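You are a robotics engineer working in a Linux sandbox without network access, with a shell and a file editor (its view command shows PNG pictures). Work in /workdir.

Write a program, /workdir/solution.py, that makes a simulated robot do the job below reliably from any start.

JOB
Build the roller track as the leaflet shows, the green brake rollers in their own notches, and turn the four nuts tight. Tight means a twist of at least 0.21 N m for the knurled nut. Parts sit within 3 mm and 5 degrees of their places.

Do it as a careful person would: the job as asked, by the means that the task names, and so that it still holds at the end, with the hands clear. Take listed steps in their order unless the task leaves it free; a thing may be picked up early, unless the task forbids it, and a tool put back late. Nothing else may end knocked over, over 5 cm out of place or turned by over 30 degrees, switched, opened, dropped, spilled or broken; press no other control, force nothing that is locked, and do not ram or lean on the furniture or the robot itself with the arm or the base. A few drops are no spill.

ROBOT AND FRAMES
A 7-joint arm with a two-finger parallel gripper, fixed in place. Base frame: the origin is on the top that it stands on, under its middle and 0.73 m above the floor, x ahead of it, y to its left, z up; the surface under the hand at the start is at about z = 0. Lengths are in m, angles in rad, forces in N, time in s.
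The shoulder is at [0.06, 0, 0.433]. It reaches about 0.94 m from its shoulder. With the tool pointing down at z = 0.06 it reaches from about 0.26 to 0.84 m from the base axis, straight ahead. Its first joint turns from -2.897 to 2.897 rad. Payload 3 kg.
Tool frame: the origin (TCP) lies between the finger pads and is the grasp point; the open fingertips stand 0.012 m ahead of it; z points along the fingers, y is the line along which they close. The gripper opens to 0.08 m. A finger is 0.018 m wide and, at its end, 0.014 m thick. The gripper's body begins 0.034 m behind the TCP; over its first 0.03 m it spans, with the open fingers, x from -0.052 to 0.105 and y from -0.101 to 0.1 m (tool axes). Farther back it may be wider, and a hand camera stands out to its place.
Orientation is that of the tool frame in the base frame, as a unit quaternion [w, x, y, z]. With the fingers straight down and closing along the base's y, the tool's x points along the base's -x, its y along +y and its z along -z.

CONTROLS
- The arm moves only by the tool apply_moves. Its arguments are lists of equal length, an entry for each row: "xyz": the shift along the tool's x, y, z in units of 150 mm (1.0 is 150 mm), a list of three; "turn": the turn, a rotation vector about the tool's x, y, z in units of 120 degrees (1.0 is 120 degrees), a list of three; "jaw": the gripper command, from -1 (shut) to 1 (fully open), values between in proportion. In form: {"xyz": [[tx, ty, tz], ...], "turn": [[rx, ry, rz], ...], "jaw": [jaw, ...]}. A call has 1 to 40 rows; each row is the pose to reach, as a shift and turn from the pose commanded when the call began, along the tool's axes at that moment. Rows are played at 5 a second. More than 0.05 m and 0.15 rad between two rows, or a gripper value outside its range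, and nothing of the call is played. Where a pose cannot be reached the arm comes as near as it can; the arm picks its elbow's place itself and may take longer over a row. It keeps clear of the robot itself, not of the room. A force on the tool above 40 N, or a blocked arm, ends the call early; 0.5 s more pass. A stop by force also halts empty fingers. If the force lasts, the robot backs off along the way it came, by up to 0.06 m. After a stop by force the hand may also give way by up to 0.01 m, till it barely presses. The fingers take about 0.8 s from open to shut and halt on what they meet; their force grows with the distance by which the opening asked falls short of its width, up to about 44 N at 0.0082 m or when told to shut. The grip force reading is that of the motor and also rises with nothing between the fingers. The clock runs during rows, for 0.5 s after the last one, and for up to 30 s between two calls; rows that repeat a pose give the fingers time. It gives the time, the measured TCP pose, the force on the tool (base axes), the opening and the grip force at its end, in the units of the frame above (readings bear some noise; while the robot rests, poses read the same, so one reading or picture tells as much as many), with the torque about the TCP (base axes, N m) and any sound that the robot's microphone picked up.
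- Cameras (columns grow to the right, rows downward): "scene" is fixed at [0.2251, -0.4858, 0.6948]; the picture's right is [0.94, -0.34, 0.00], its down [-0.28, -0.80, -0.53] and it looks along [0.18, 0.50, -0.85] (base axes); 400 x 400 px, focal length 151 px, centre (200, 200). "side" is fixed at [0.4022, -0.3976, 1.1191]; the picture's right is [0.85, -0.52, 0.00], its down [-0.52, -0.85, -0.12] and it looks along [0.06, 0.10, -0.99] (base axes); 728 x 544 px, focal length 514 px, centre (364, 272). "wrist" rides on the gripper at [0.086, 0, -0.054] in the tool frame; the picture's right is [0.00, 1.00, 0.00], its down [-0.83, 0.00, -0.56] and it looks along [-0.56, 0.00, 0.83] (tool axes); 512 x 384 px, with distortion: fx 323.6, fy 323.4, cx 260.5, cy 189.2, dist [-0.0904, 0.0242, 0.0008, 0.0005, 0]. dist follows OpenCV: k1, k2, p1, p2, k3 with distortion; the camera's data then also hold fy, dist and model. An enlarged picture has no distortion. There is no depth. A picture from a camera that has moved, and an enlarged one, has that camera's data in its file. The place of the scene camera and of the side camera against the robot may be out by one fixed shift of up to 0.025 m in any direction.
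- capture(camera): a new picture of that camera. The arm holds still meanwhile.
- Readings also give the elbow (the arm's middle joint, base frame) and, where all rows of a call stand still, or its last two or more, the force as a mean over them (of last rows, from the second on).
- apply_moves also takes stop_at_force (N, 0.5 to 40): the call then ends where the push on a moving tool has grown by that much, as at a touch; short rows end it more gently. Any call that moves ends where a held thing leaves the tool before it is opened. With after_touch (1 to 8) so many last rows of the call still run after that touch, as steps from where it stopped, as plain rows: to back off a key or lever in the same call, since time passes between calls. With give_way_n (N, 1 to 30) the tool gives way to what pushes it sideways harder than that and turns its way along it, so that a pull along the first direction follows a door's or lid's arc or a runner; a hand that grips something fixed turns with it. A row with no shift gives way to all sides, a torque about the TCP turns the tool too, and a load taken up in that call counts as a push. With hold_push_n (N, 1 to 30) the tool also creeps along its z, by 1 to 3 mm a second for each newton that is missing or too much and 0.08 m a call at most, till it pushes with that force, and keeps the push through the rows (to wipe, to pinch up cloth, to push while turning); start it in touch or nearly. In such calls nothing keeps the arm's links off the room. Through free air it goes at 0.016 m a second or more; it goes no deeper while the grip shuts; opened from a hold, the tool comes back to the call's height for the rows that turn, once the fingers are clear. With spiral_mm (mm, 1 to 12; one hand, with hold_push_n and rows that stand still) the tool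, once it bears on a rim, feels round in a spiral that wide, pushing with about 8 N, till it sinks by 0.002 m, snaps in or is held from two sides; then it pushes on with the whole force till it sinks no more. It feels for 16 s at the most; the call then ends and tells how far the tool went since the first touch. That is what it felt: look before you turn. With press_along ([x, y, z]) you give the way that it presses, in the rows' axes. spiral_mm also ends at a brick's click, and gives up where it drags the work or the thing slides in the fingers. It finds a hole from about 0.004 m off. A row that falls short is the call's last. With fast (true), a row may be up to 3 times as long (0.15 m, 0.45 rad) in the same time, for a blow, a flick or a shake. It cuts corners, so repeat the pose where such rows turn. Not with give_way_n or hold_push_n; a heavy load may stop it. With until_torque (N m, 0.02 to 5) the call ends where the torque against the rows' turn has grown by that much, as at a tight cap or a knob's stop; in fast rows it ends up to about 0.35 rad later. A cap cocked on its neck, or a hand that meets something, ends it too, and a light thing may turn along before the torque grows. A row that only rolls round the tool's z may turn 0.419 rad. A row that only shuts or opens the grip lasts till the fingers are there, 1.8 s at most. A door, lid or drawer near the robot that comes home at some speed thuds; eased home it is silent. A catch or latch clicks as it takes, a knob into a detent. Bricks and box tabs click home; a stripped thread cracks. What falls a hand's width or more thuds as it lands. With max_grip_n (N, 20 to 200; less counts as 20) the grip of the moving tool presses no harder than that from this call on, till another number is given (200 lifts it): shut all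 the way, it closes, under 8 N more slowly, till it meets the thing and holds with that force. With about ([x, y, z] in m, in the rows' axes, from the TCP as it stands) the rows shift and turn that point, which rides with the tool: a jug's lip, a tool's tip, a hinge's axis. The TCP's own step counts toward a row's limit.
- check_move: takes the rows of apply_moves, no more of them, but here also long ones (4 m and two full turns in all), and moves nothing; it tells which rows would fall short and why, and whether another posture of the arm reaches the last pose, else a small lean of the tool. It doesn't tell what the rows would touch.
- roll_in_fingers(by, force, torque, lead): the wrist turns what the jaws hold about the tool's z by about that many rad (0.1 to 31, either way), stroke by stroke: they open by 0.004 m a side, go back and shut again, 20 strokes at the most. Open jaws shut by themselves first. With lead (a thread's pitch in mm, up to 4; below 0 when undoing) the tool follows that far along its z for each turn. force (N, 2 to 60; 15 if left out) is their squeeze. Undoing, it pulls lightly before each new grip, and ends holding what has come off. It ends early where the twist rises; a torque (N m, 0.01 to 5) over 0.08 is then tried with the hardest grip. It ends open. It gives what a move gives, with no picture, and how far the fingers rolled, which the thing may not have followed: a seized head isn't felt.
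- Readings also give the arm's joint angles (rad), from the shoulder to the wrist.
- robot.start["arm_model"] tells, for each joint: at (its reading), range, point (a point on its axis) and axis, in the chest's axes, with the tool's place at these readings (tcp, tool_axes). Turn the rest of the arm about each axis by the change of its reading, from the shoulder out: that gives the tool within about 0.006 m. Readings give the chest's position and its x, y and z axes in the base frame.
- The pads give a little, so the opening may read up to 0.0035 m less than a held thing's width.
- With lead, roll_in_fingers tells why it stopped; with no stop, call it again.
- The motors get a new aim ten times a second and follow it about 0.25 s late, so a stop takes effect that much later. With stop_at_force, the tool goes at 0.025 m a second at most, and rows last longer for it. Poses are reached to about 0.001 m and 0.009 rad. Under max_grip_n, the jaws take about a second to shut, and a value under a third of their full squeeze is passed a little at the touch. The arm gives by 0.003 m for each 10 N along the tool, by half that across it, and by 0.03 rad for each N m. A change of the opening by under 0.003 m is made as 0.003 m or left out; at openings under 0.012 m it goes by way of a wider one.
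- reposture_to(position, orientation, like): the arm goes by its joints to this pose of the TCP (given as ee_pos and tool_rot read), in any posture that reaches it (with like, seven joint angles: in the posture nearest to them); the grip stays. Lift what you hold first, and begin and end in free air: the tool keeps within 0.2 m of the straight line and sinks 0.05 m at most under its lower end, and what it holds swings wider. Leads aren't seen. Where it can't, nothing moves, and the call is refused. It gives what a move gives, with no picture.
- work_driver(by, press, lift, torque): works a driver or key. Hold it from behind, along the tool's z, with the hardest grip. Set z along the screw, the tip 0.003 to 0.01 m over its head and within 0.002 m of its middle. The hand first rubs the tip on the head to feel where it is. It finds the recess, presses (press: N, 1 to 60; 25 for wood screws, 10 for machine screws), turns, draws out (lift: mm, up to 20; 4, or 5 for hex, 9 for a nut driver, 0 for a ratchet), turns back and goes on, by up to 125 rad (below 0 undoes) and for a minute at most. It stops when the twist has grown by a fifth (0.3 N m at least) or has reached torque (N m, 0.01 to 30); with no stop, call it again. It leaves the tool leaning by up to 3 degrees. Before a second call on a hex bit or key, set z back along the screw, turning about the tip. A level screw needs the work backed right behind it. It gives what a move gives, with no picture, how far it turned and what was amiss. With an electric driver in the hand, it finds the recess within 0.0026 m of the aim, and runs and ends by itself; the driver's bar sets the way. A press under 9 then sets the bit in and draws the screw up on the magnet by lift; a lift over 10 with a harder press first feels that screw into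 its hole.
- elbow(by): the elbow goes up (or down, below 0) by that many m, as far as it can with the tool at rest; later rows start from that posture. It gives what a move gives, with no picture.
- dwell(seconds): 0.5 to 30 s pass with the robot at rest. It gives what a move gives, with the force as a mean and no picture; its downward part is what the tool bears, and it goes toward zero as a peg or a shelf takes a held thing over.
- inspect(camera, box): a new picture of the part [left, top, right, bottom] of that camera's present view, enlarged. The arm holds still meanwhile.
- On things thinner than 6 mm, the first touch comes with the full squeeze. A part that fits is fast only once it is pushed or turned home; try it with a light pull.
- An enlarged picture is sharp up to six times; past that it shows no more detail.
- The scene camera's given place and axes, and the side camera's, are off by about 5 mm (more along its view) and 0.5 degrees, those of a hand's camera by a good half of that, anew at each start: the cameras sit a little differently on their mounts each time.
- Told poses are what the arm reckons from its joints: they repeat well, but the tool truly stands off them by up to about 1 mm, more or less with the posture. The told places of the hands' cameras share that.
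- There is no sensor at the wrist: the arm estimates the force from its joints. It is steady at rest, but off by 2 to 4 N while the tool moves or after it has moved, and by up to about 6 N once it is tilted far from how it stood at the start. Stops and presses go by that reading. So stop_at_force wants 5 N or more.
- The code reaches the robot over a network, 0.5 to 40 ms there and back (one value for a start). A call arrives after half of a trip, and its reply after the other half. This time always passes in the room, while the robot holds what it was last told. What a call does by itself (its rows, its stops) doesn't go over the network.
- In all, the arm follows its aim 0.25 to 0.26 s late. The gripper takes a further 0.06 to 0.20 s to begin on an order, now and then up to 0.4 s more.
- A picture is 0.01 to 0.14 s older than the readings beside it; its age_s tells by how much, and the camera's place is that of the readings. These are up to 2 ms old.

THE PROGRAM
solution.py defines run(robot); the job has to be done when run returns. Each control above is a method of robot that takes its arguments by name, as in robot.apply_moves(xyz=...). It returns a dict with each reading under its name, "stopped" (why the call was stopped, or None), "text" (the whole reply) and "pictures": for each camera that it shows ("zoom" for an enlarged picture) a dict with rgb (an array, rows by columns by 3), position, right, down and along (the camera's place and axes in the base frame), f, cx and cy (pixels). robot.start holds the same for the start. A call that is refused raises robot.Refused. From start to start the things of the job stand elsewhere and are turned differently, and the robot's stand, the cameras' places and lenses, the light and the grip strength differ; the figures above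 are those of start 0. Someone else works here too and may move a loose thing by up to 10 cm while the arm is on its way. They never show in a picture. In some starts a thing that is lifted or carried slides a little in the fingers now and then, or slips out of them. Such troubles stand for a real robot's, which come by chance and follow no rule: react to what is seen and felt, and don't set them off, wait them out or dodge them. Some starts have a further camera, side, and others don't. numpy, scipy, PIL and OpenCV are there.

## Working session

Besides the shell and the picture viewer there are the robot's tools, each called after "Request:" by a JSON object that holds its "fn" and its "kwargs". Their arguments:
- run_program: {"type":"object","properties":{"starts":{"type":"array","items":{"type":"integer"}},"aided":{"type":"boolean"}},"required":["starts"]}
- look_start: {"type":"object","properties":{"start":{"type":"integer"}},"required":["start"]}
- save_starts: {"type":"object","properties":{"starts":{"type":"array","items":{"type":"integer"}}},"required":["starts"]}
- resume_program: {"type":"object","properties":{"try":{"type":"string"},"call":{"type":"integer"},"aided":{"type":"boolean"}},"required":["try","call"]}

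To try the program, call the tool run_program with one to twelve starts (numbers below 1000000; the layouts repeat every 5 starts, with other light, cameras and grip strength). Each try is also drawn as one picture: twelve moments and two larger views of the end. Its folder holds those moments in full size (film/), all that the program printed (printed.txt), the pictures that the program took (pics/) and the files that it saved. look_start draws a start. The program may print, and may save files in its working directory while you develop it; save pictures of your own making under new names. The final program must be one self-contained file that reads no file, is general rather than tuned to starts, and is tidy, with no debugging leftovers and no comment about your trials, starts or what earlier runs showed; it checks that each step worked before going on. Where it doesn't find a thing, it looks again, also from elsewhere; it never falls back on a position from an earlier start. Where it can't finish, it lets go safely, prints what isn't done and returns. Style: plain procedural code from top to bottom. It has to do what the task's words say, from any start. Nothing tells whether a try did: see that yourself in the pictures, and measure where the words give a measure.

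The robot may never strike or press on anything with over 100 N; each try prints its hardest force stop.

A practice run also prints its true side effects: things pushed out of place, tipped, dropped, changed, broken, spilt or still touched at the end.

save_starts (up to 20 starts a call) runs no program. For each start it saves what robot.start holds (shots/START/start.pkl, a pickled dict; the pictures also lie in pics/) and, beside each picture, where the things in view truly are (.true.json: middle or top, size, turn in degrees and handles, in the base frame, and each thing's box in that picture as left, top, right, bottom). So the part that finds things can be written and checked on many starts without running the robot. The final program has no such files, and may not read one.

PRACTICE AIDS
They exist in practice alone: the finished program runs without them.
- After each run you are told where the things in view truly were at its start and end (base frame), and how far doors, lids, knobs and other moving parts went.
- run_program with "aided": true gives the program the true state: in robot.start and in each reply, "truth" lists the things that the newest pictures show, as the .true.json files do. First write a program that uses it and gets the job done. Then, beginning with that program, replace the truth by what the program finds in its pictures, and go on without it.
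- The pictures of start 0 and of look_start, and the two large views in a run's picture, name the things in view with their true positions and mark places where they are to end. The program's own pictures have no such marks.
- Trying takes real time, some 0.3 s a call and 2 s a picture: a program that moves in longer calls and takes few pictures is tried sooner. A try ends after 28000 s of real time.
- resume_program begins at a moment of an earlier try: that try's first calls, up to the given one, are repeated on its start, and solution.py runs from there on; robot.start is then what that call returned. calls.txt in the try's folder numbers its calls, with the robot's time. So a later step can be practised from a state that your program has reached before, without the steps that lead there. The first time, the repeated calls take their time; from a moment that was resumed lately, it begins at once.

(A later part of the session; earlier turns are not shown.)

```bash
cd /workdir; cat dev/p4_job.py
```

```text
# ---------------------------------------------------------------- finding things

# Views of the bench: the point looked at (along the frame and behind it), the distance and the tilt.
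NEAR_VIEWS = [(0.33, -0.07, 0.4, 0.45), (0, -0.05, 0.45, 0.45), (-0.37, -0.1, 0.33, 0)]
FAR_VIEWS = [(-0.37, -0.3, 0.42, 0.45), (0, -0.35, 0.42, 0.45), (0.25, -0.28, 0.4, 0.45), (0, 0.05, 0.3, 0.2)]


def on_bench(along, back, height=0.0):
    """A point given along the frame and behind it, as the hand faces it."""
    return apply(level(now['frame'][:2, 3].tolist() + [0], now['ahead'] - QUARTER), (along, back, height))


def behind(seat):
    """How far a seat lies behind the frame's middle, toward the leaflet."""
    return (now['frame'][:2, :2] @ seat[:2, 3]) @ (np.cos(now['ahead']), np.sin(now['ahead']))


def look_at(robot, target, away, yaw, tilt=0.0):
    travel(robot, within_reach(viewpoint(target, away, yaw, tilt)))
    return look(robot)


def frames_in(view):
    return [raised(T, -0.02) for T in guesses_by_colour(view, FRAME, np.zeros(view['rgb'].shape[:2], bool), 0.02)]


def find_frame(robot):
    """Finds the frame and, from several sides of it, calibrates the hand camera."""
    hints = [T[:3, 3] for T in frames_in(look(robot, 'scene'))]
    sweep = [np.array([np.cos(a), np.sin(a), 0]) * 0.55 for a in (-0.4, -1.0, 0.2, 0.8)]
    sides = ((0.08, 0.3, -2.3, 0.3), (-0.05, 0.24, -QUARTER, 0), (0.1, 0.22, 0, 0), (-0.11, 0.22, 0, 0))
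    for place in hints + sweep:
        tool = within_reach(viewpoint(place, 0.45, QUARTER, 0.45))
        move(robot, *[raised(T, max(0.0, 0.38 - T[2, 3])) for T in (now['tool'], tool)])
        views = [look(robot)]
        for rough in frames_in(views[0]):
            now['frame'], agreement = fit(views[:1], FRAME, rough, (0.03, 0.03, 0.01, 0, 0, 0.1))
            if agreement < 0.5:
                continue
            now['ahead'] = heading(now['frame']) % np.pi - QUARTER
            now['ahead'] += np.pi if now['ahead'] < YAWS[1] - np.pi else 0
            for along, away, turn, tilt in sides:
                views.append(look_at(robot, on_bench(along, 0, 0.03), away, now['ahead'] + turn, tilt))
            flips = [level((*now['frame'][:2, 3], 0), heading(now['frame']) + turn) for turn in (0, np.pi)]
            best = max(flips, key=lambda T: calibrate(views, T)[1])
            now['frame'], agreement = calibrate(views, best)
            if agreement > 0.8:
                return True
            now['mount'] = np.eye(4)
            break
    return False


def read_leaflet(robot):
    """The notches of the green rollers, counted from the end stop."""
    for along, back, away, turn in ((0, 0.23, 0.42, 0), (0.15, 0.2, 0.36, 0.2), (-0.15, 0.2, 0.36, -0.2), (0.3, 0.3, 0.5, -0.5)):
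        view = look_at(robot, on_bench(along, back, 0.12), away, now['ahead'] + turn)
        for uv in drawings(view)[:4]:
            notches = read_drawing(look_closer(robot, view, uv))
            if notches:
                return notches
    return None


def survey(robot):
    """Looks over the bench for the loose parts."""
    for along, back, away, tilt in NEAR_VIEWS:
        take_stock(look_at(robot, on_bench(along, back), away, now['ahead'], tilt), [STEEL, GREEN, STOP, RAIL, NUT])


def loose(part):
    return [T for kind, T in now['loose'] if kind is part]


def forget(part, T):
    now['loose'] = [(kind, U) for kind, U in now['loose'] if kind is not part or not overlap(part, T, U)]


def next_of(part):
    """The loose part to fetch next: the outermost, but a green roller leaves room for leaning over the next."""
    spans = [norm(T[:2, 3] - SHOULDER[:2]) for T in loose(part)]
    return loose(part)[int(np.argmin(spans) if part is GREEN else np.argmax(spans))] if spans else None


def newly_seen(view, part, hint, astray):
    """Of the parts of a kind that a picture shows and that were not known, the nearest to the hint."""
    known = loose(part)
    take_stock(view, [part], astray)
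    new = [T for T in loose(part) if not any(overlap(part, T, U) for U in known)]
    return min(new, key=lambda T: distance(T, hint)) if new else None


def search(robot, part, hint):
    """Looks for a missing part round the hint, then all over the bench; failing that, gives another of its kind."""
    views = [(hint[:3, 3] * (1, 1, 0), 0.33, now['ahead'] + turn, 0) for turn in (0, -1.2)]
    views += [(on_bench(along, back), away, now['ahead'], tilt) for along, back, away, tilt in NEAR_VIEWS + FAR_VIEWS]
    for view in views:
        found = newly_seen(look_at(robot, *view), part, hint, astray=True)
        if found is not None:
            return found
    return next_of(part)


def turned_for_hand(part, T, liked):
    """Of the poses that look the same for a part, the one that the hand takes best, facing near liked."""
    turns = [liked - heading(T)] if part is NUT else [0, np.pi]
    options = [T @ level((0, 0, 0), turn) for turn in turns]
    return min(options, key=lambda U: abs(heading(U) - liked) + (0 if YAWS[0] < heading(U) < YAWS[1] else 9))


def overlook(robot, part, T):
    """A picture of a whole part from above its near end and a little to its side."""
    T = turned_for_hand(part, level(T[:3, 3], heading(T)), now['ahead'] - (0 if part is NUT else 0.7))
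    toward = np.sign(apply(inv(T), now['frame'][:3, 3])[1])
    side = -0.05 * toward if part is RAIL else 0.09 * toward if part is STOP else -0.04 * np.sign(apply(inv(T), SHOULDER)[1])
    eye = apply(T, (-part['size'][0] / 2 - 0.045, side, max(0.18, 0.6 * part['size'][0])))
    travel(robot, within_reach(viewpoint(eye, 0, heading(T))))
    return look(robot)


def locate(robot, part, hint, astray):
    """The pose of a loose part near the hint, or else wherever one is found, and a close picture of it."""
    if hint is None:
        hint = search(robot, part, now['frame'])
    for _ in range(8):
        if hint is None:
            break
        view = overlook(robot, part, hint)
        forget(part, hint)
        found = newly_seen(view, part, hint, astray)
        if found is None and not astray:
            found = newly_seen(view, part, hint, astray=True)
        if found is None:
            hint, astray = search(robot, part, hint), True
        elif distance(found, hint) < 0.025 and in_sight(view, ends(part, found)):
            return found, view
        else:
            hint = found
    return None, None


# ---------------------------------------------------------------- picking up and setting down

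def in_fingers(part, held):
    """A held part's pose in the tool's axes, centred and squared by the fingers."""
    axis = held[:3, 2] if part is NUT else held[:3, 0] * -np.sign(held[0, 0])
    pitch = np.arctan2(-axis[0], -axis[2]) if part is NUT else np.arctan2(axis[2], -axis[0])
    return pose(held[:3, 3] * (1, 0, 1)) @ DOWN @ pose(turn=(0, pitch, 0))


def upright_tilt(held):
    """The hand's tilt that brings a held nut as near to upright as it can, and the nut's tilt then."""
    pitch = np.arctan2(-held[0, 2], -held[2, 2])
    tilt = np.clip(-pitch, -0.5, 0.8)
    return tilt, abs(pitch + tilt)


def nut_grips(T):
    """The ways to take a nut; steep ones reach in under the robot's stand, or turn a fallen nut over."""
    turns = np.radians(np.arange(0, 360, 5 if abs(T[2, 2]) > 0.95 else 180))
    for yaw, tilt in itertools.product(np.arctan2(T[1, 2], T[0, 2]) + turns, both_ways(0.15, 0.3, 0.4, 0.5, 0.6) + [0.7, 0.8]):
        for short in (0.004, 0.008, 0.0105) if abs(tilt) > 0.2 else [0]:
            place = apply(level(T[:3, 3], yaw), (short * np.sign(tilt), 0, NUT['rise'] + 0.004 * abs(tilt)))
            tool = hand(place, yaw, tilt)
            yield 2 * abs(tilt) + 50 * short + 6 * max(0.3, upright_tilt(inv(tool) @ T)[1]), tool


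def long_grips(part, T):
    """The ways to take any other part: a roller at a slant, a rail off its middle."""
    leans, tilts, shifts, lifts = [0], [0], [0], [0]
    if is_roller(part):
        leans, tilts = both_ways(0.12, 0.25, 0.38, 0.46, 0.54), both_ways(0.12, 0.2, 0.28)
    if part is RAIL:
        shifts, lifts = both_ways(0.02, 0.036, 0.05, 0.07), (0, 0.003)
    for turn, lean, tilt, shift, lift in itertools.product((0, np.pi), leans, tilts, shifts, lifts):
        tool = T @ level((shift, 0, lift), turn) @ pose(turn=(lean, 0, 0)) @ hand((0, 0, part['rise']), 0, tilt)
        yield abs(lean) + 2 * abs(tilt) + 3 * abs(shift) + 20 * lift, tool


def room_for(tool, opening, around):
    """How far the hand stays from these obstacles."""
    near = [block for block in around if clearance(tool[None, :3, 3], [block]) < 0.15]
    fingers = dots(finger_solids(opening), 0.008)
    return min(clearance(apply(tool, HAND), near) - 0.002, clearance(apply(tool, fingers), near))


def handiest(robot, options, width, around):
    """Of (cost, tool's pose) options, the best that has room and can be reached, and the opening for it."""
    around = around + blocks(np.eye(4), STAND)
    ranked = []
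    for cost, tool in options:
        if YAWS[0] < facing(tool) < YAWS[1]:
            cost += strain(tool) + 0.05 * abs(facing(tool) - now['ahead'] + 0.4)
            for spare, room in itertools.product((0.012, 0.007, 0.004), (0.002, 0, -0.003)):
                ranked.append((cost + 0.0006 / spare - 60 * room, tool, width + spare, room))
    refused = []
    for _, tool, opening, room in sorted(ranked, key=lambda option: option[0]):
        if len(refused) < 150 and not any(tool is other for other in refused) and room_for(tool, opening, around) > room:
            if reachable(robot, backed(tool, 0.035), tool):
                return tool, opening
            refused.append(tool)
    return None, None


def pick(robot, part, expected, first_view):
    """Takes a located part, after a last look from just above it."""
    options = nut_grips(expected) if part is NUT else long_grips(part, expected)
    goal, opening = handiest(robot, options, part['size'][1], obstacles(expected))
    if goal is None or not travel(robot, backed(goal, 0.035)):
        return False
    view = look(robot)
    T, agreement = (fit_resting(view, part, expected)
                    or fit([first_view, view], part, expected, part['stray'], obstacles(expected), 0.006))
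    if agreement < (0.35 if distance(T, expected) < 0.004 else 0.6):
        return False
    goal = pose(T[:3, 3] - expected[:3, 3]) @ goal if part is NUT else T @ inv(expected) @ goal
    jaws(robot, opening)
    settle(robot, backed(goal, 0.03))
    move(robot, goal, step=0.004, stop_at_force=9)
    if distance(now['tool'], goal) < 0.004:
        jaws(robot, 0)
        now['held'] = dict(part=part, pose=in_fingers(part, inv(now['tool']) @ T), origin=T)
        if holding():
            now['nests'].append((part, T))
            forget(part, expected)
            move(robot, raised(now['tool'], 0.012), backed(raised(now['tool'], 0.012), 0.02))
            return True
        now['held'] = None
        jaws(robot, max(opening, now['width'] + 0.006))
    move(robot, backed(now['tool'], 0.035))
    return False


def let_go(robot):
    """Opens the fingers just enough, and draws them straight out."""
    part = now['held']['part']
    jaws(robot, part['size'][1] + (0.004 if is_roller(part) else 0.009))
    now['held'] = None
    move(robot, backed(now['tool'], 0.03), step=0.015)
    jaws(robot, 0.08)


def resting_places():
    """The ways to stand the held nut on the bench where the rails have lain, as upright as can be."""
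    held = now['held']['pose']
    tilt = upright_tilt(held)[0]
    for rail in [T for part, T in now['nests'] if part is RAIL and T[2, 3] < 0.02]:
        for along, turn in itertools.product(both_ways(0.06, 0.12), np.arange(8) * np.pi / 4):
            tool = hand(apply(rail, (along, 0, 0)), heading(rail) + turn, tilt)
            lowest = apply(tool @ held, np.vstack(NUT['solids']))[:, 2].min()
            cost = abs(np.sin(turn)) + abs(norm(tool[:2, 3]) - 0.55) + 0.1 * abs(facing(tool))
            yield cost, raised(tool, -lowest)


def set_down(robot):
    """Sets the held part down where it can be gripped anew, and tells where that is."""
    held = now['held']
    goal = handiest(robot, resting_places(), NUT['size'][1], obstacles())[0] if held['part'] is NUT else None
    if goal is None:
        goal = turned_for_hand(held['part'], held['origin'], facing(now['tool'])) @ inv(held['pose'])
    above = raised(goal, held['part']['entry'] + 0.01)
    if travel(robot, above) and holding() and settle(robot, above):
        lower(robot, goal[2, 3] - 0.003, step=0.002)
    place = now['tool'] @ held['pose']
    let_go(robot)
    return level((*place[:2, 3], held['part']['rest']), heading(place))


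# ---------------------------------------------------------------- putting in

def see_held(view):
    """Measures how the held part has slid or swung in the fingers."""
    part = now['held']['part']
    expected = now['tool'] @ now['held']['pose']
    for sunk, pitch in itertools.product((0, 0.01), both_ways(0.15)):
        T, agreement = fit([view], part, raised(expected, -sunk) @ pose(turn=(0, pitch, 0)), part['slide'], slack=0.008)
        if agreement > 0.55:
            shift, turn = difference(expected, T)
            if max(norm(shift), 0.06 * norm(turn)) > part['blur']:
                now['held']['pose'] = inv(now['tool']) @ T
            return


def aim(view, seat):
    """The tool's pose that puts the held part into its seat, by a picture of both."""
    see_held(view)
    held = now['held']
    in_front = obstacles()[len(FRAME['solids']):] + blocks(now['tool'] @ held['pose'], held['part']['solids'])
    frame, agreement = fit([view], FRAME, now['frame'], (0.0002, 0.0002, 0, 0, 0, 0.0003), in_front, 0.002)
    return (frame if agreement > 0.6 else now['frame']) @ seat @ inv(held['pose'])


def feel_in(robot, part, height):
    """Presses lightly and feels round for the seat; a rail with one end on its stud swings about that end."""
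    press = dict(hold_push_n=12, press_along=(-now['tool'][2, :3]).tolist())
    if part is not RAIL or now['tool'][2, 3] > height + 0.025:
        move(robot, now['tool'], now['tool'], spiral_mm=3 if part is RAIL else 6, **press)
    if part is RAIL and holding() and now['tool'][2, 3] > height + part['drop']:
        see_held(look(robot))
        holes = apply(now['tool'] @ now['held']['pose'], [mark.mean(0) for mark, _ in part['marks']])
        pivot = holes[holes[:, 2].argmin()]
        turns = np.repeat([1, 2, 1, 0, -1, -2, -1, 0], 3) * 0.009
        move(robot, *[level(pivot, turn) @ pose(-pivot) @ now['tool'] for turn in turns], **press)


def insert(robot, seat):
    """Carries the held part to a seat, given in the frame's axes, and lowers it in."""
    part = now['held']['part']
    liked = now['ahead'] - (QUARTER if part is RAIL else 0)
    seat = inv(now['frame']) @ turned_for_hand(part, now['frame'] @ seat, liked)
    for _ in range(3 if part is RAIL else 2):
        if not travel(robot, within_reach(over(now['frame'] @ seat @ inv(now['held']['pose'])))) or not holding():
            return False
        goal = aim(look(robot), seat)
        above = raised(goal, part['entry'] + 0.004)
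        move(robot, above, step=0.02)
        if holding() and settle(robot, above):
            lower(robot, goal[2, 3] - part['drop'] - 0.002)
            if holding() and now['tool'][2, 3] > goal[2, 3] + part['drop']:
                feel_in(robot, part, goal[2, 3])
            off = now['tool'][:3, 3] - goal[:3, 3]
            square = part is NUT or abs(facing(now['tool']) - facing(goal)) < 0.025
            if holding() and abs(off[2]) < part['drop'] and norm(off[:2]) < 0.006 and square:
                return True
        if not holding():
            return False
        if move(robot, raised(now['tool'], above[2, 3] - now['tool'][2, 3]), step=0.004, stop_at_force=20) and part is NUT:
            return holding()
    return False


def sits_right(robot, part, seat):
    """Checks in a picture, and failing that from farther off, that a part lies in its seat."""
    goal = now['frame'] @ seat
    play = (0.0005, 0.0005, 0.005, 0, 0, 0) if part is NUT else (0 if part is RAIL else 0.003, 0.003, 0.003, 0, 0.03, 0.03)
    others = [block for block in obstacles() if part is not NUT or clearance(goal[None, :3, 3], [block]) > 0]
    for afar in (part is STOP, True):
        view = overlook(robot, part, goal) if afar else look(robot)
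        T, agreement = fit([view], dict(part, tint=None) if part is NUT else part, goal, play, others, 0.003)
        shift, turn = difference(goal, T)
        if agreement > 0.5 and np.abs(shift).max() < (0.0025 if part is NUT else 0.004) and norm(turn) < 0.05:
            return True
    return False


def stroke_at(seat):
    """The hand's headings at both ends of a stroke; beside the end stop the fingers have room to one side only."""
    along, across = seat[:2, 3]
    if along < 0:
        return now['ahead'] + SWING, now['ahead'] - SWING
    middle = now['ahead'] - np.sign(across) * (SWING / 2 + 0.05)
    return middle + SWING / 2, middle - SWING / 2


def spin(robot, stroke):
    """One quick stroke with a light grip, for a nut that still runs freely."""
    turns = np.linspace(0, stroke, 2 + int(stroke / 0.4)).tolist()
    rows = [(turn, 0.023) for turn in turns + turns[-1:]] + [(turn, 0.036) for turn in turns[::-1] + turns[:1]]
    note(robot.apply_moves(xyz=[[0, 0, 0]] * len(rows), jaw=[jaw_for(opening) for _, opening in rows],
                           turn=[[0, 0, turn / np.radians(120)] for turn, _ in rows]))


def tighten(robot, seat):
    """Runs a nut down its stud till the twist has twice risen past what is asked, then turns it with the full grip.

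    Tells whether the fingers found a nut there, and whether the twist was felt.
    """
    first, last = stroke_at(seat)
    start = hand(apply(now['frame'] @ seat, (0, 0, 0.008)), first)
    now['held'] = None
    jaws(robot, 0.036)
    felt = 0
    for turned in np.arange(0, 80, first - last):
        move(robot, start)
        if distance(now['tool'], start) > 0.002:
            settle(robot, start)
        if distance(now['tool'], start) > 0.004:
            continue
        if turned < 0.77 * 2 * np.pi * THREAD / PITCH:
            spin(robot, first - last)
            continue
        reply = note(robot.roll_in_fingers(by=first - last, force=20, torque=1.1 * TIGHT, lead=1000 * PITCH))
        felt += 'twist' in (reply['stopped'] or '')
        if felt == 2 or now['width'] < 0.02:
            break
    move(robot, start)
    settle(robot, start)
    jaws(robot, 0)
    there = now['width'] > 0.02
    if there:
        move(robot, *[now['tool'] @ pose(turn=(0, 0, turn)) for turn in np.linspace(0.04, 0.4, 10)])
    jaws(robot, 0.036)
    move(robot, raised(now['tool'], 0.03), step=0.015)
    jaws(robot, 0.08)
    return there, felt == 2


def install(robot, part, seat):
    """Fetches a part of this kind and fits it; what is lost on the way is looked for and fetched again."""
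    goal = now['frame'] @ seat
    hint = next_of(part)
    for attempt in range(12):
        jaws(robot, 0.08)
        hint, view = locate(robot, part, hint, astray=attempt > 0)
        if hint is None:
            return False
        if not pick(robot, part, hint, view):
            continue
        steep = part is NUT and now['held']['pose'][2, 2] > -0.98
        if steep or not insert(robot, raised(seat, THREAD if part is NUT else 0)):
            hint = set_down(robot) if holding() else level((*now['tool'][:2, 3], part['rest']), facing(now['tool']))
            now['held'] = None
            continue
        hint = goal
        if part is NUT:
            there, tight = tighten(robot, seat)
            if there:
                seated = sits_right(robot, part, seat)
                now['placed'].append((part, goal))
                return tight and seated
        else:
            let_go(robot)
            if sits_right(robot, part, seat):
                now['placed'].append((part, goal))
                return True
    return False


# ---------------------------------------------------------------- the job

def steps(greens):
    """The leaflet's steps, each a list of parts with their seats in the frame's axes."""
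    order = range(8) if max(greens) >= 7 - min(greens) else range(7, -1, -1)
    rollers = [(GREEN if k in greens else STEEL, level((NOTCHES[k], 0, 0.036), QUARTER)) for k in order]
    stop = [(STOP, level((SLOT, 0, 0.049), QUARTER))]
    rails = [(RAIL, level((0, s * 0.081, WALL_TOP + 0.009))) for s in SIDES]
    rails.sort(key=lambda rail: -behind(rail[1]))
    nuts = [(NUT, level((x, y, 0.071))) for x, y in STUDS]
    return [rollers + stop, rails, nuts]


def build(robot):
    """Does the job, and tells what is left undone."""
    if not find_frame(robot):
        return ['everything, as the frame was not found']
    greens = read_leaflet(robot)
    if greens is None:
        return ['everything, as the leaflet could not be read']
    survey(robot)
    undone = []
    for step in steps(greens):
        blocked = bool(undone)
        undone += [part['name'] for part, seat in step if blocked or not install(robot, part, seat)]
    travel(robot, within_reach(hand(on_bench(0, -0.12, 0.25), now['ahead'])))
    return undone


def run(robot):
    note(robot.start)
    now['shapes'] = {camera: shot['rgb'].shape[:2] for camera, shot in robot.start['pictures'].items()}
    try:
        undone = build(robot)
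    except robot.Refused as refusal:
        undone = [f'all that follows a refused call ({refusal})']
        if holding():
            set_down(robot)
    print('Not done: ' + ', '.join(undone) if undone else 'The track is built and its nuts are tight.')
```

```bash
cd /workdir; cat build.sh lg; cat dev/dbg.py; cat dev/off.py; cat dev/t_r.py; cat dev/show.py; cat dev/sub.py; ls dev; ls runs | tail -20; df -h . | tail -1
```

```text
#!/bin/bash
# build.sh [dbg [trial.py [statefile]]]
cd /workdir
cat dev/p1_geo.py dev/p2_see.py dev/p3_move.py dev/p4_job.py > solution.py
if [ "$1" = dbg ]; then cat dev/dbg.py >> solution.py
  [ -n "$2" ] && cat "$2" >> solution.py
  [ -n "$3" ] && echo "STATE = '$(base64 -w0 $3)'" >> solution.py
fi
python3 -m pyflakes solution.py 2>/dev/null | head; python3 -c "import ast;ast.parse(open('solution.py').read())"
#!/bin/bash
# lg run from to [width]
awk -v a=$2 -v b=$3 '{n=substr($0,2,4)+0; if (substr($0,1,1)=="[" && n>=a && n<=b) print}' /workdir/runs/$1*/log.txt | sed -e 's/, /,/g' -e 's/the force on the tool changed.*/TOUCH/' -e "s/{'stop_at_force': \([0-9]*\)}/s\1/" -e 's/  */ /g' -e "s/ q $//" | cut -c1-${4:-170}


# ================================================================ DEV ONLY
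import pickle, base64, time, traceback
np.set_printoptions(precision=4, suppress=True, linewidth=170)
PARTS = {p['name']: p for p in (STEEL, GREEN, STOP, RAIL, NUT)}
D = dict(n=0, calls=0, clock=0, truth={}, log=open('log.txt', 'w'), depth=0, t0=time.time())
def desc(T): return None if T is None else np.r_[T[:3,3]*1e3,np.degrees(Rotation.from_matrix(T[:3,:3]).as_euler('ZYX'))].round(1).tolist()
def log(*a): print(f"[{D['calls']:4d} {D['clock']:6.1f}]", ' ' * D['depth'], *a, file=D['log'], flush=True)
def freeze(o):
    if isinstance(o, dict):
        if 'solids' in o: return ('PART', o['name'])
        return {k: freeze(v) for k, v in o.items()}
    if isinstance(o, (list, tuple)): return type(o)(freeze(v) for v in o)
    return o
def thaw(o):
    if isinstance(o, tuple) and len(o) == 2 and isinstance(o[0], str) and o[0] == 'PART': return PARTS[o[1]]
    if isinstance(o, dict): return {k: thaw(v) for k, v in o.items()}
    if isinstance(o, (list, tuple)): return type(o)(thaw(v) for v in o)
    return o
def brief(o):
    if isinstance(o, np.ndarray): return str(desc(o)) if o.shape == (4, 4) else str(o.round(4).tolist()) if o.size < 8 else 'arr'
    if isinstance(o, dict): return o['name'] if 'solids' in o else f"view{o.get('n')}" if 'tone' in o else 'dict'
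    if isinstance(o, (list, tuple)): return '(' + ', '.join(brief(v) for v in o[:8]) + ')'
    if isinstance(o, (float, np.floating)): return f'{o:.4g}'
    return '' if isinstance(o, Spy) else str(o)
class Spy:
    def __init__(s, robot): s.r = robot; s.start = robot.start; s.Refused = robot.Refused
    def __getattr__(s, name):
        def call(**kw):
            r = getattr(s.r, name)(**kw); D['calls'] += 1
            if 'left the tool' in str(r.get('stopped')): print(D['calls'], 'DROP', now['held'] and now['held']['part']['name'], r['ee_pos'])
            D['calls'] += 0; D['clock'] = r.get('clock', D['clock']); D['reply'] = r
            if 'joint angles' in r and abs(r['joint angles'][4]) > D.get('j5', (0,))[0]: D['j5'] = (abs(r['joint angles'][4]), D['calls'])
            if r.get('truth') is not None: D['truth'] = r['truth']
            if name in ('apply_moves', 'roll_in_fingers', 'reposture_to', 'dwell'):
                opts = {k: v for k, v in kw.items() if k not in ('xyz', 'turn', 'jaw')}
                snd = [l for l in r['text'].split('\n') if 'sound' in l.lower() or 'heard' in l.lower()]
                w, x, y, z = r['tool_rot']; T = pose(r['ee_pos'], Rotation.from_quat([x, y, z, w]).as_rotvec())
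                log('.', name[:5], len(kw.get('xyz', [])), opts or '', desc(T @ DOWN), 'w', r['width'], 'F', r['ft_force'], 'q', np.round(r['joint angles'], 1).tolist() if len(kw.get('xyz', [])) > 4 else '', r['stopped'] or '', r.get('fingers rolled', ''), *snd)
            return r
        return call
_as_view = as_view
def as_view(shot, camera):
    v = _as_view(shot, camera); D['n'] += 1; v['n'] = D['n']
    if now['held'] and D['truth']:
        H = now['tool'] @ now['held']['pose']
        t = min(D['truth'], key=lambda t: norm(np.array(t['centre']) - H[:3, 3]))
        log('truth held', t['name'], 'minus belief', ((np.array(t['centre']) - H[:3, 3]) * 1e3).round(1).tolist(), 'yaw', t['yaw'], 'tilt', t.get('tilt'))
    T = now['tool']; x, y, z, w = Rotation.from_matrix(T[:3, :3]).as_quat()
    pickle.dump(dict(shot, state=dict(ee_pos=T[:3, 3], tool_rot=[w, x, y, z], width=now['width']), truth=D['truth'], which=camera, now=freeze(now)), open(f"v{D['n']:03d}.pkl", 'wb'))
    log('view', D['n'], camera)
    return v
def trace(name):
    f = globals().get(name)
    if f is None: return
    def g(*a, **k):
        loud = name not in QUIET
        if name == 'install': pickle.dump(freeze(now), open(f"s{D['calls']:04d}.state", 'wb'))
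        if loud: log(name, brief(a))
        D['depth'] += 1
        try: r = f(*a, **k)
        finally: D['depth'] -= 1
        if name == 'take_stock': log('stock', brief(a), [(p['name'][:5], [int(round(v)) for v in desc(T)[:4]]) for p, T in now['loose'] if p in a[1]] if False else '; '.join(f"{p['name'][:5]} {[int(round(v)) for v in desc(T)[:4]]}" for p, T in now['loose'] if any(p is q for q in a[1])))
        elif name == 'fit':
            if D.get('stack', [''])[-1] not in ('detect', 'see_held'): log('fit', brief(a[:3]), '->', brief(r))
        elif name == 'see_held': log('held', desc(now['tool'] @ now['held']['pose']), 'in', desc(DOWN @ now['held']['pose']))
        elif name == 'handiest': log('handiest', r[0] is not None and desc(r[0] @ DOWN), r[1])
        elif name != 'detect': log('<-', name, brief(r))
        if name in SHOW and r is False: D['bad'] = D.get('bad', 0) + 1
        if D.get('bad', 0) > globals().get('MAXBAD', 6): D['bad'] = 0; raise RuntimeError('too many failures')
        if name in SHOW and not (r is True or (name == 'tighten' and all(r)) or name == 'read_leaflet'): print(f"{D['calls']} {name} {brief(a)[3:45]} -> {brief(r)[:30]}")
        return r
    def h(*a, **k):
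        st = D.setdefault('stack', [''])
        if name == 'fit': return g(*a, **k)
        st.append(name)
        try: return g(*a, **k)
        finally: st.pop()
    globals()[name] = h
QUIET = ('fit', 'take_stock', 'detect', 'calibrate', 'see_held', 'aim', 'settle', 'read_drawing', 'handiest')
SHOW = ('search', 'set_down', 'feel_in', 'find_frame', 'read_leaflet', 'install', 'pick', 'insert', 'tighten', 'sits_right')
for _n in 'find_frame read_leaflet read_drawing calibrate survey locate search pick handiest aim insert feel_in set_down sits_right tighten install fit take_stock detect see_held'.split(): trace(_n)
_run = run
def run(robot):
    spy = Spy(robot)
    try:
        if 'trial' in globals(): trial(spy)
        else: _run(spy)
    except Exception:
        traceback.print_exc(file=D['log']); print(traceback.format_exc().strip().split('\n')[-1][:200])
    print('clock', D['clock'], 'calls', D['calls'], 'views', D['n'], 'real', round(time.time() - D['t0']), 'j5', D.get('j5'))
    D['log'].flush()
def begin(robot):
    note(robot.start); now['shapes'] = dict(wrist=(384, 512), scene=(400, 400))
    if 'STATE' in globals():
        now.update(thaw(pickle.loads(base64.b64decode(STATE)))); note(robot.start)
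import sys,pickle,time,glob
sys.path.insert(0,'/workdir/dev')
from mont import mont
for f in ('p1_geo','p2_see','p3_move','p4_job'):
    try: exec(open(f'/workdir/dev/{f}.py').read())
    except FileNotFoundError: pass
np.set_printoptions(precision=4,suppress=True,linewidth=170)
PARTS={p['name']:p for p in (STEEL,GREEN,STOP,RAIL,NUT)}
def thaw(o):
    if isinstance(o, tuple) and len(o) == 2 and isinstance(o[0], str) and o[0] == 'PART': return PARTS[o[1]]
    if isinstance(o, dict): return {k: thaw(v) for k, v in o.items()}
    if isinstance(o, (list, tuple)): return type(o)(thaw(v) for v in o)
    return o
def load(f,camera='wrist'):
    p=pickle.load(open(f,'rb'));st=p['state'];w,x,y,z=st['tool_rot']
    now['tool']=pose(st['ee_pos'],Rotation.from_quat([x,y,z,w]).as_rotvec());now['width']=st['width']
    if 'now' in p: now.update(thaw(p['now']))
    v=as_view(p,p.get('which',camera));v['truth']=p.get('truth');v['tool']=now['tool'];v['raw']=p
    return v
def canvas(v): return np.ascontiguousarray(np.clip(v['rgb'][...,::-1],0,255).astype(np.uint8))
def draw(im,v,part,T,col=(0,255,0),dots=False):
    for s in part['solids']+[m for m,_ in part['marks']]:
        h=silhouette(v,inv(v['camera'])@T,s)
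        if h is not None: cv2.polylines(im,[np.round(h[1]*8).astype(np.int32)],True,col,1,cv2.LINE_AA,3)
    if dots:
        P=edges(v,part,T,3,[])
        for u in P[1][P[3]]: cv2.circle(im,tuple(np.round(u*8).astype(int)),6,(0,0,255),-1,cv2.LINE_AA,3)
    return im
def desc(T): return np.r_[T[:3,3]*1e3,np.degrees(Rotation.from_matrix(T[:3,:3]).as_euler('ZYX'))].round(1)
def trial(robot):
    begin(robot)
    todo = sum(steps([1, 4]), [])[len(now['placed']):]
    while todo and install(robot, *todo[0]): todo.pop(0)
    print('left', len(todo))
"""show.py out cols scale run:view[,view] ... : draws logged views with the known things"""
from off import *
out=[]
for a in sys.argv[4:]:
    r,ns=a.split(':');d=glob.glob(f'/workdir/runs/{r}*')[0] if not r.startswith('/') else r
    for n in ns.split(','):
        plain=n.endswith('p');n=int(n.rstrip('p'))
        v=load(f'{d}/v{n:03d}.pkl');im=canvas(v)
        try: nx=thaw(pickle.load(open(f'{d}/v{n+1:03d}.pkl','rb'))['now'])
        except FileNotFoundError: nx=now
        if not plain:
            for p,T in nx['loose']: draw(im,v,p,T,(0,255,0) if p is not GREEN else (255,255,0))
            for p,T in now['placed']: draw(im,v,p,T,(255,0,255))
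            if now['held']: draw(im,v,now['held']['part'],v['tool']@(nx['held'] or now['held'])['pose'],(0,0,255))
        cv2.putText(im,f'{r}:{n}',(3,12),0,.45,(0,255,255),1);out.append(im)
mont(out,'/workdir/v/'+sys.argv[1],int(sys.argv[2]),float(sys.argv[3]))
def sub(path, pairs):
    s=open(path).read()
    for a,b in pairs:
        assert s.count(a)==1,(path,a,s.count(a))
        s=s.replace(a,b)
    open(path,'w').write(s)
base.py
cal.pkl
dbg.py
e1.py
e2.py
e3.py
e4.py
e5.py
e6.py
e7.py
e8.py
e9.py
fit0.py
kin.py
mont.py
mot.py
o1.py
o10.py
o11.py
o12.py
o13.py
o14.py
o15.py
o2.py
o3.py
o4.py
o5.py
o6.py
o7.py
o8.py
o9.py
off.py
old4
p1_geo.py
p2_see.py
p3_move.py
p4_job.py
show.py
sub.py
t.py
t2.py
t3.py
t4.py
t5.py
t6.py
t7.py
t_a.py
t_b.py
t_c.py
t_d.py
t_e.py
t_f.py
t_g.py
t_r.py
tri.py
vis.py
x0.pkl
028_start20
029_start14
030_start21
030_start22
030_start23
030_start24
030_start25
030_start26
030_start27
030_start28
031_start27
032_start0
033_start29
033_start30
033_start31
033_start32
033_start33
033_start34
033_start35
033_start36
/dev/vda        252G  3.7G   78G   5% /
```

```bash
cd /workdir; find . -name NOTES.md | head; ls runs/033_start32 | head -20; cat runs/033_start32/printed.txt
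```

```text
./NOTES.md
calls.txt
film
film.png
log.txt
pics
printed.txt
s0026.state
s0060.state
s0082.state
s0102.state
s0120.state
solution.py
v001.pkl
v002.pkl
v003.pkl
v004.pkl
v005.pkl
v006.pkl
v007.pkl
v008.pkl
39 DROP steel roller [0.7448, -0.208, 0.1122]
39 insert [-159.4, 0.0, 36.0, 90.0, 0.0, 0.0]) -> False
131 DROP steel roller [0.2139, -0.2109, 0.0779]
131 insert [8.1, 0.0, 36.0, 90.0, 0.0, 0.0]) -> False
144 DROP steel roller [0.2801, -0.2085, 0.1117]
144 insert [8.1, 0.0, 36.0, 90.0, 0.0, 0.0]) -> False
164 feel_in steel roller, 0.0397) -> None
178 sits_right steel roller, [8.1, 0.0, 36.0, 90.0, 0.0,  -> False
198 search steel roller, [643.8, -193.8, 30.3, 89.7,  -> [73.2, -200.8, 24.5, 89.3, 0.6
218 feel_in steel roller, 0.0408) -> None
225 feel_in steel roller, 0.0408) -> None
226 insert [8.1, 0.0, 36.0, 90.0, 0.0, 0.0]) -> False
235 set_down  -> [74.1, -208.7, 26.0, 89.6, 0.0
254 feel_in steel roller, 0.03906) -> None
260 feel_in steel roller, 0.03906) -> None
261 insert [8.1, 0.0, 36.0, 90.0, 0.0, 0.0]) -> False
267 set_down  -> [74.6, -209.1, 26.0, 89.9, 0.0
297 feel_in steel roller, 0.04064) -> None
RuntimeError: too many failures
clock 484.2 calls 298 views 64 real 915 j5 (1.862, 56)
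```

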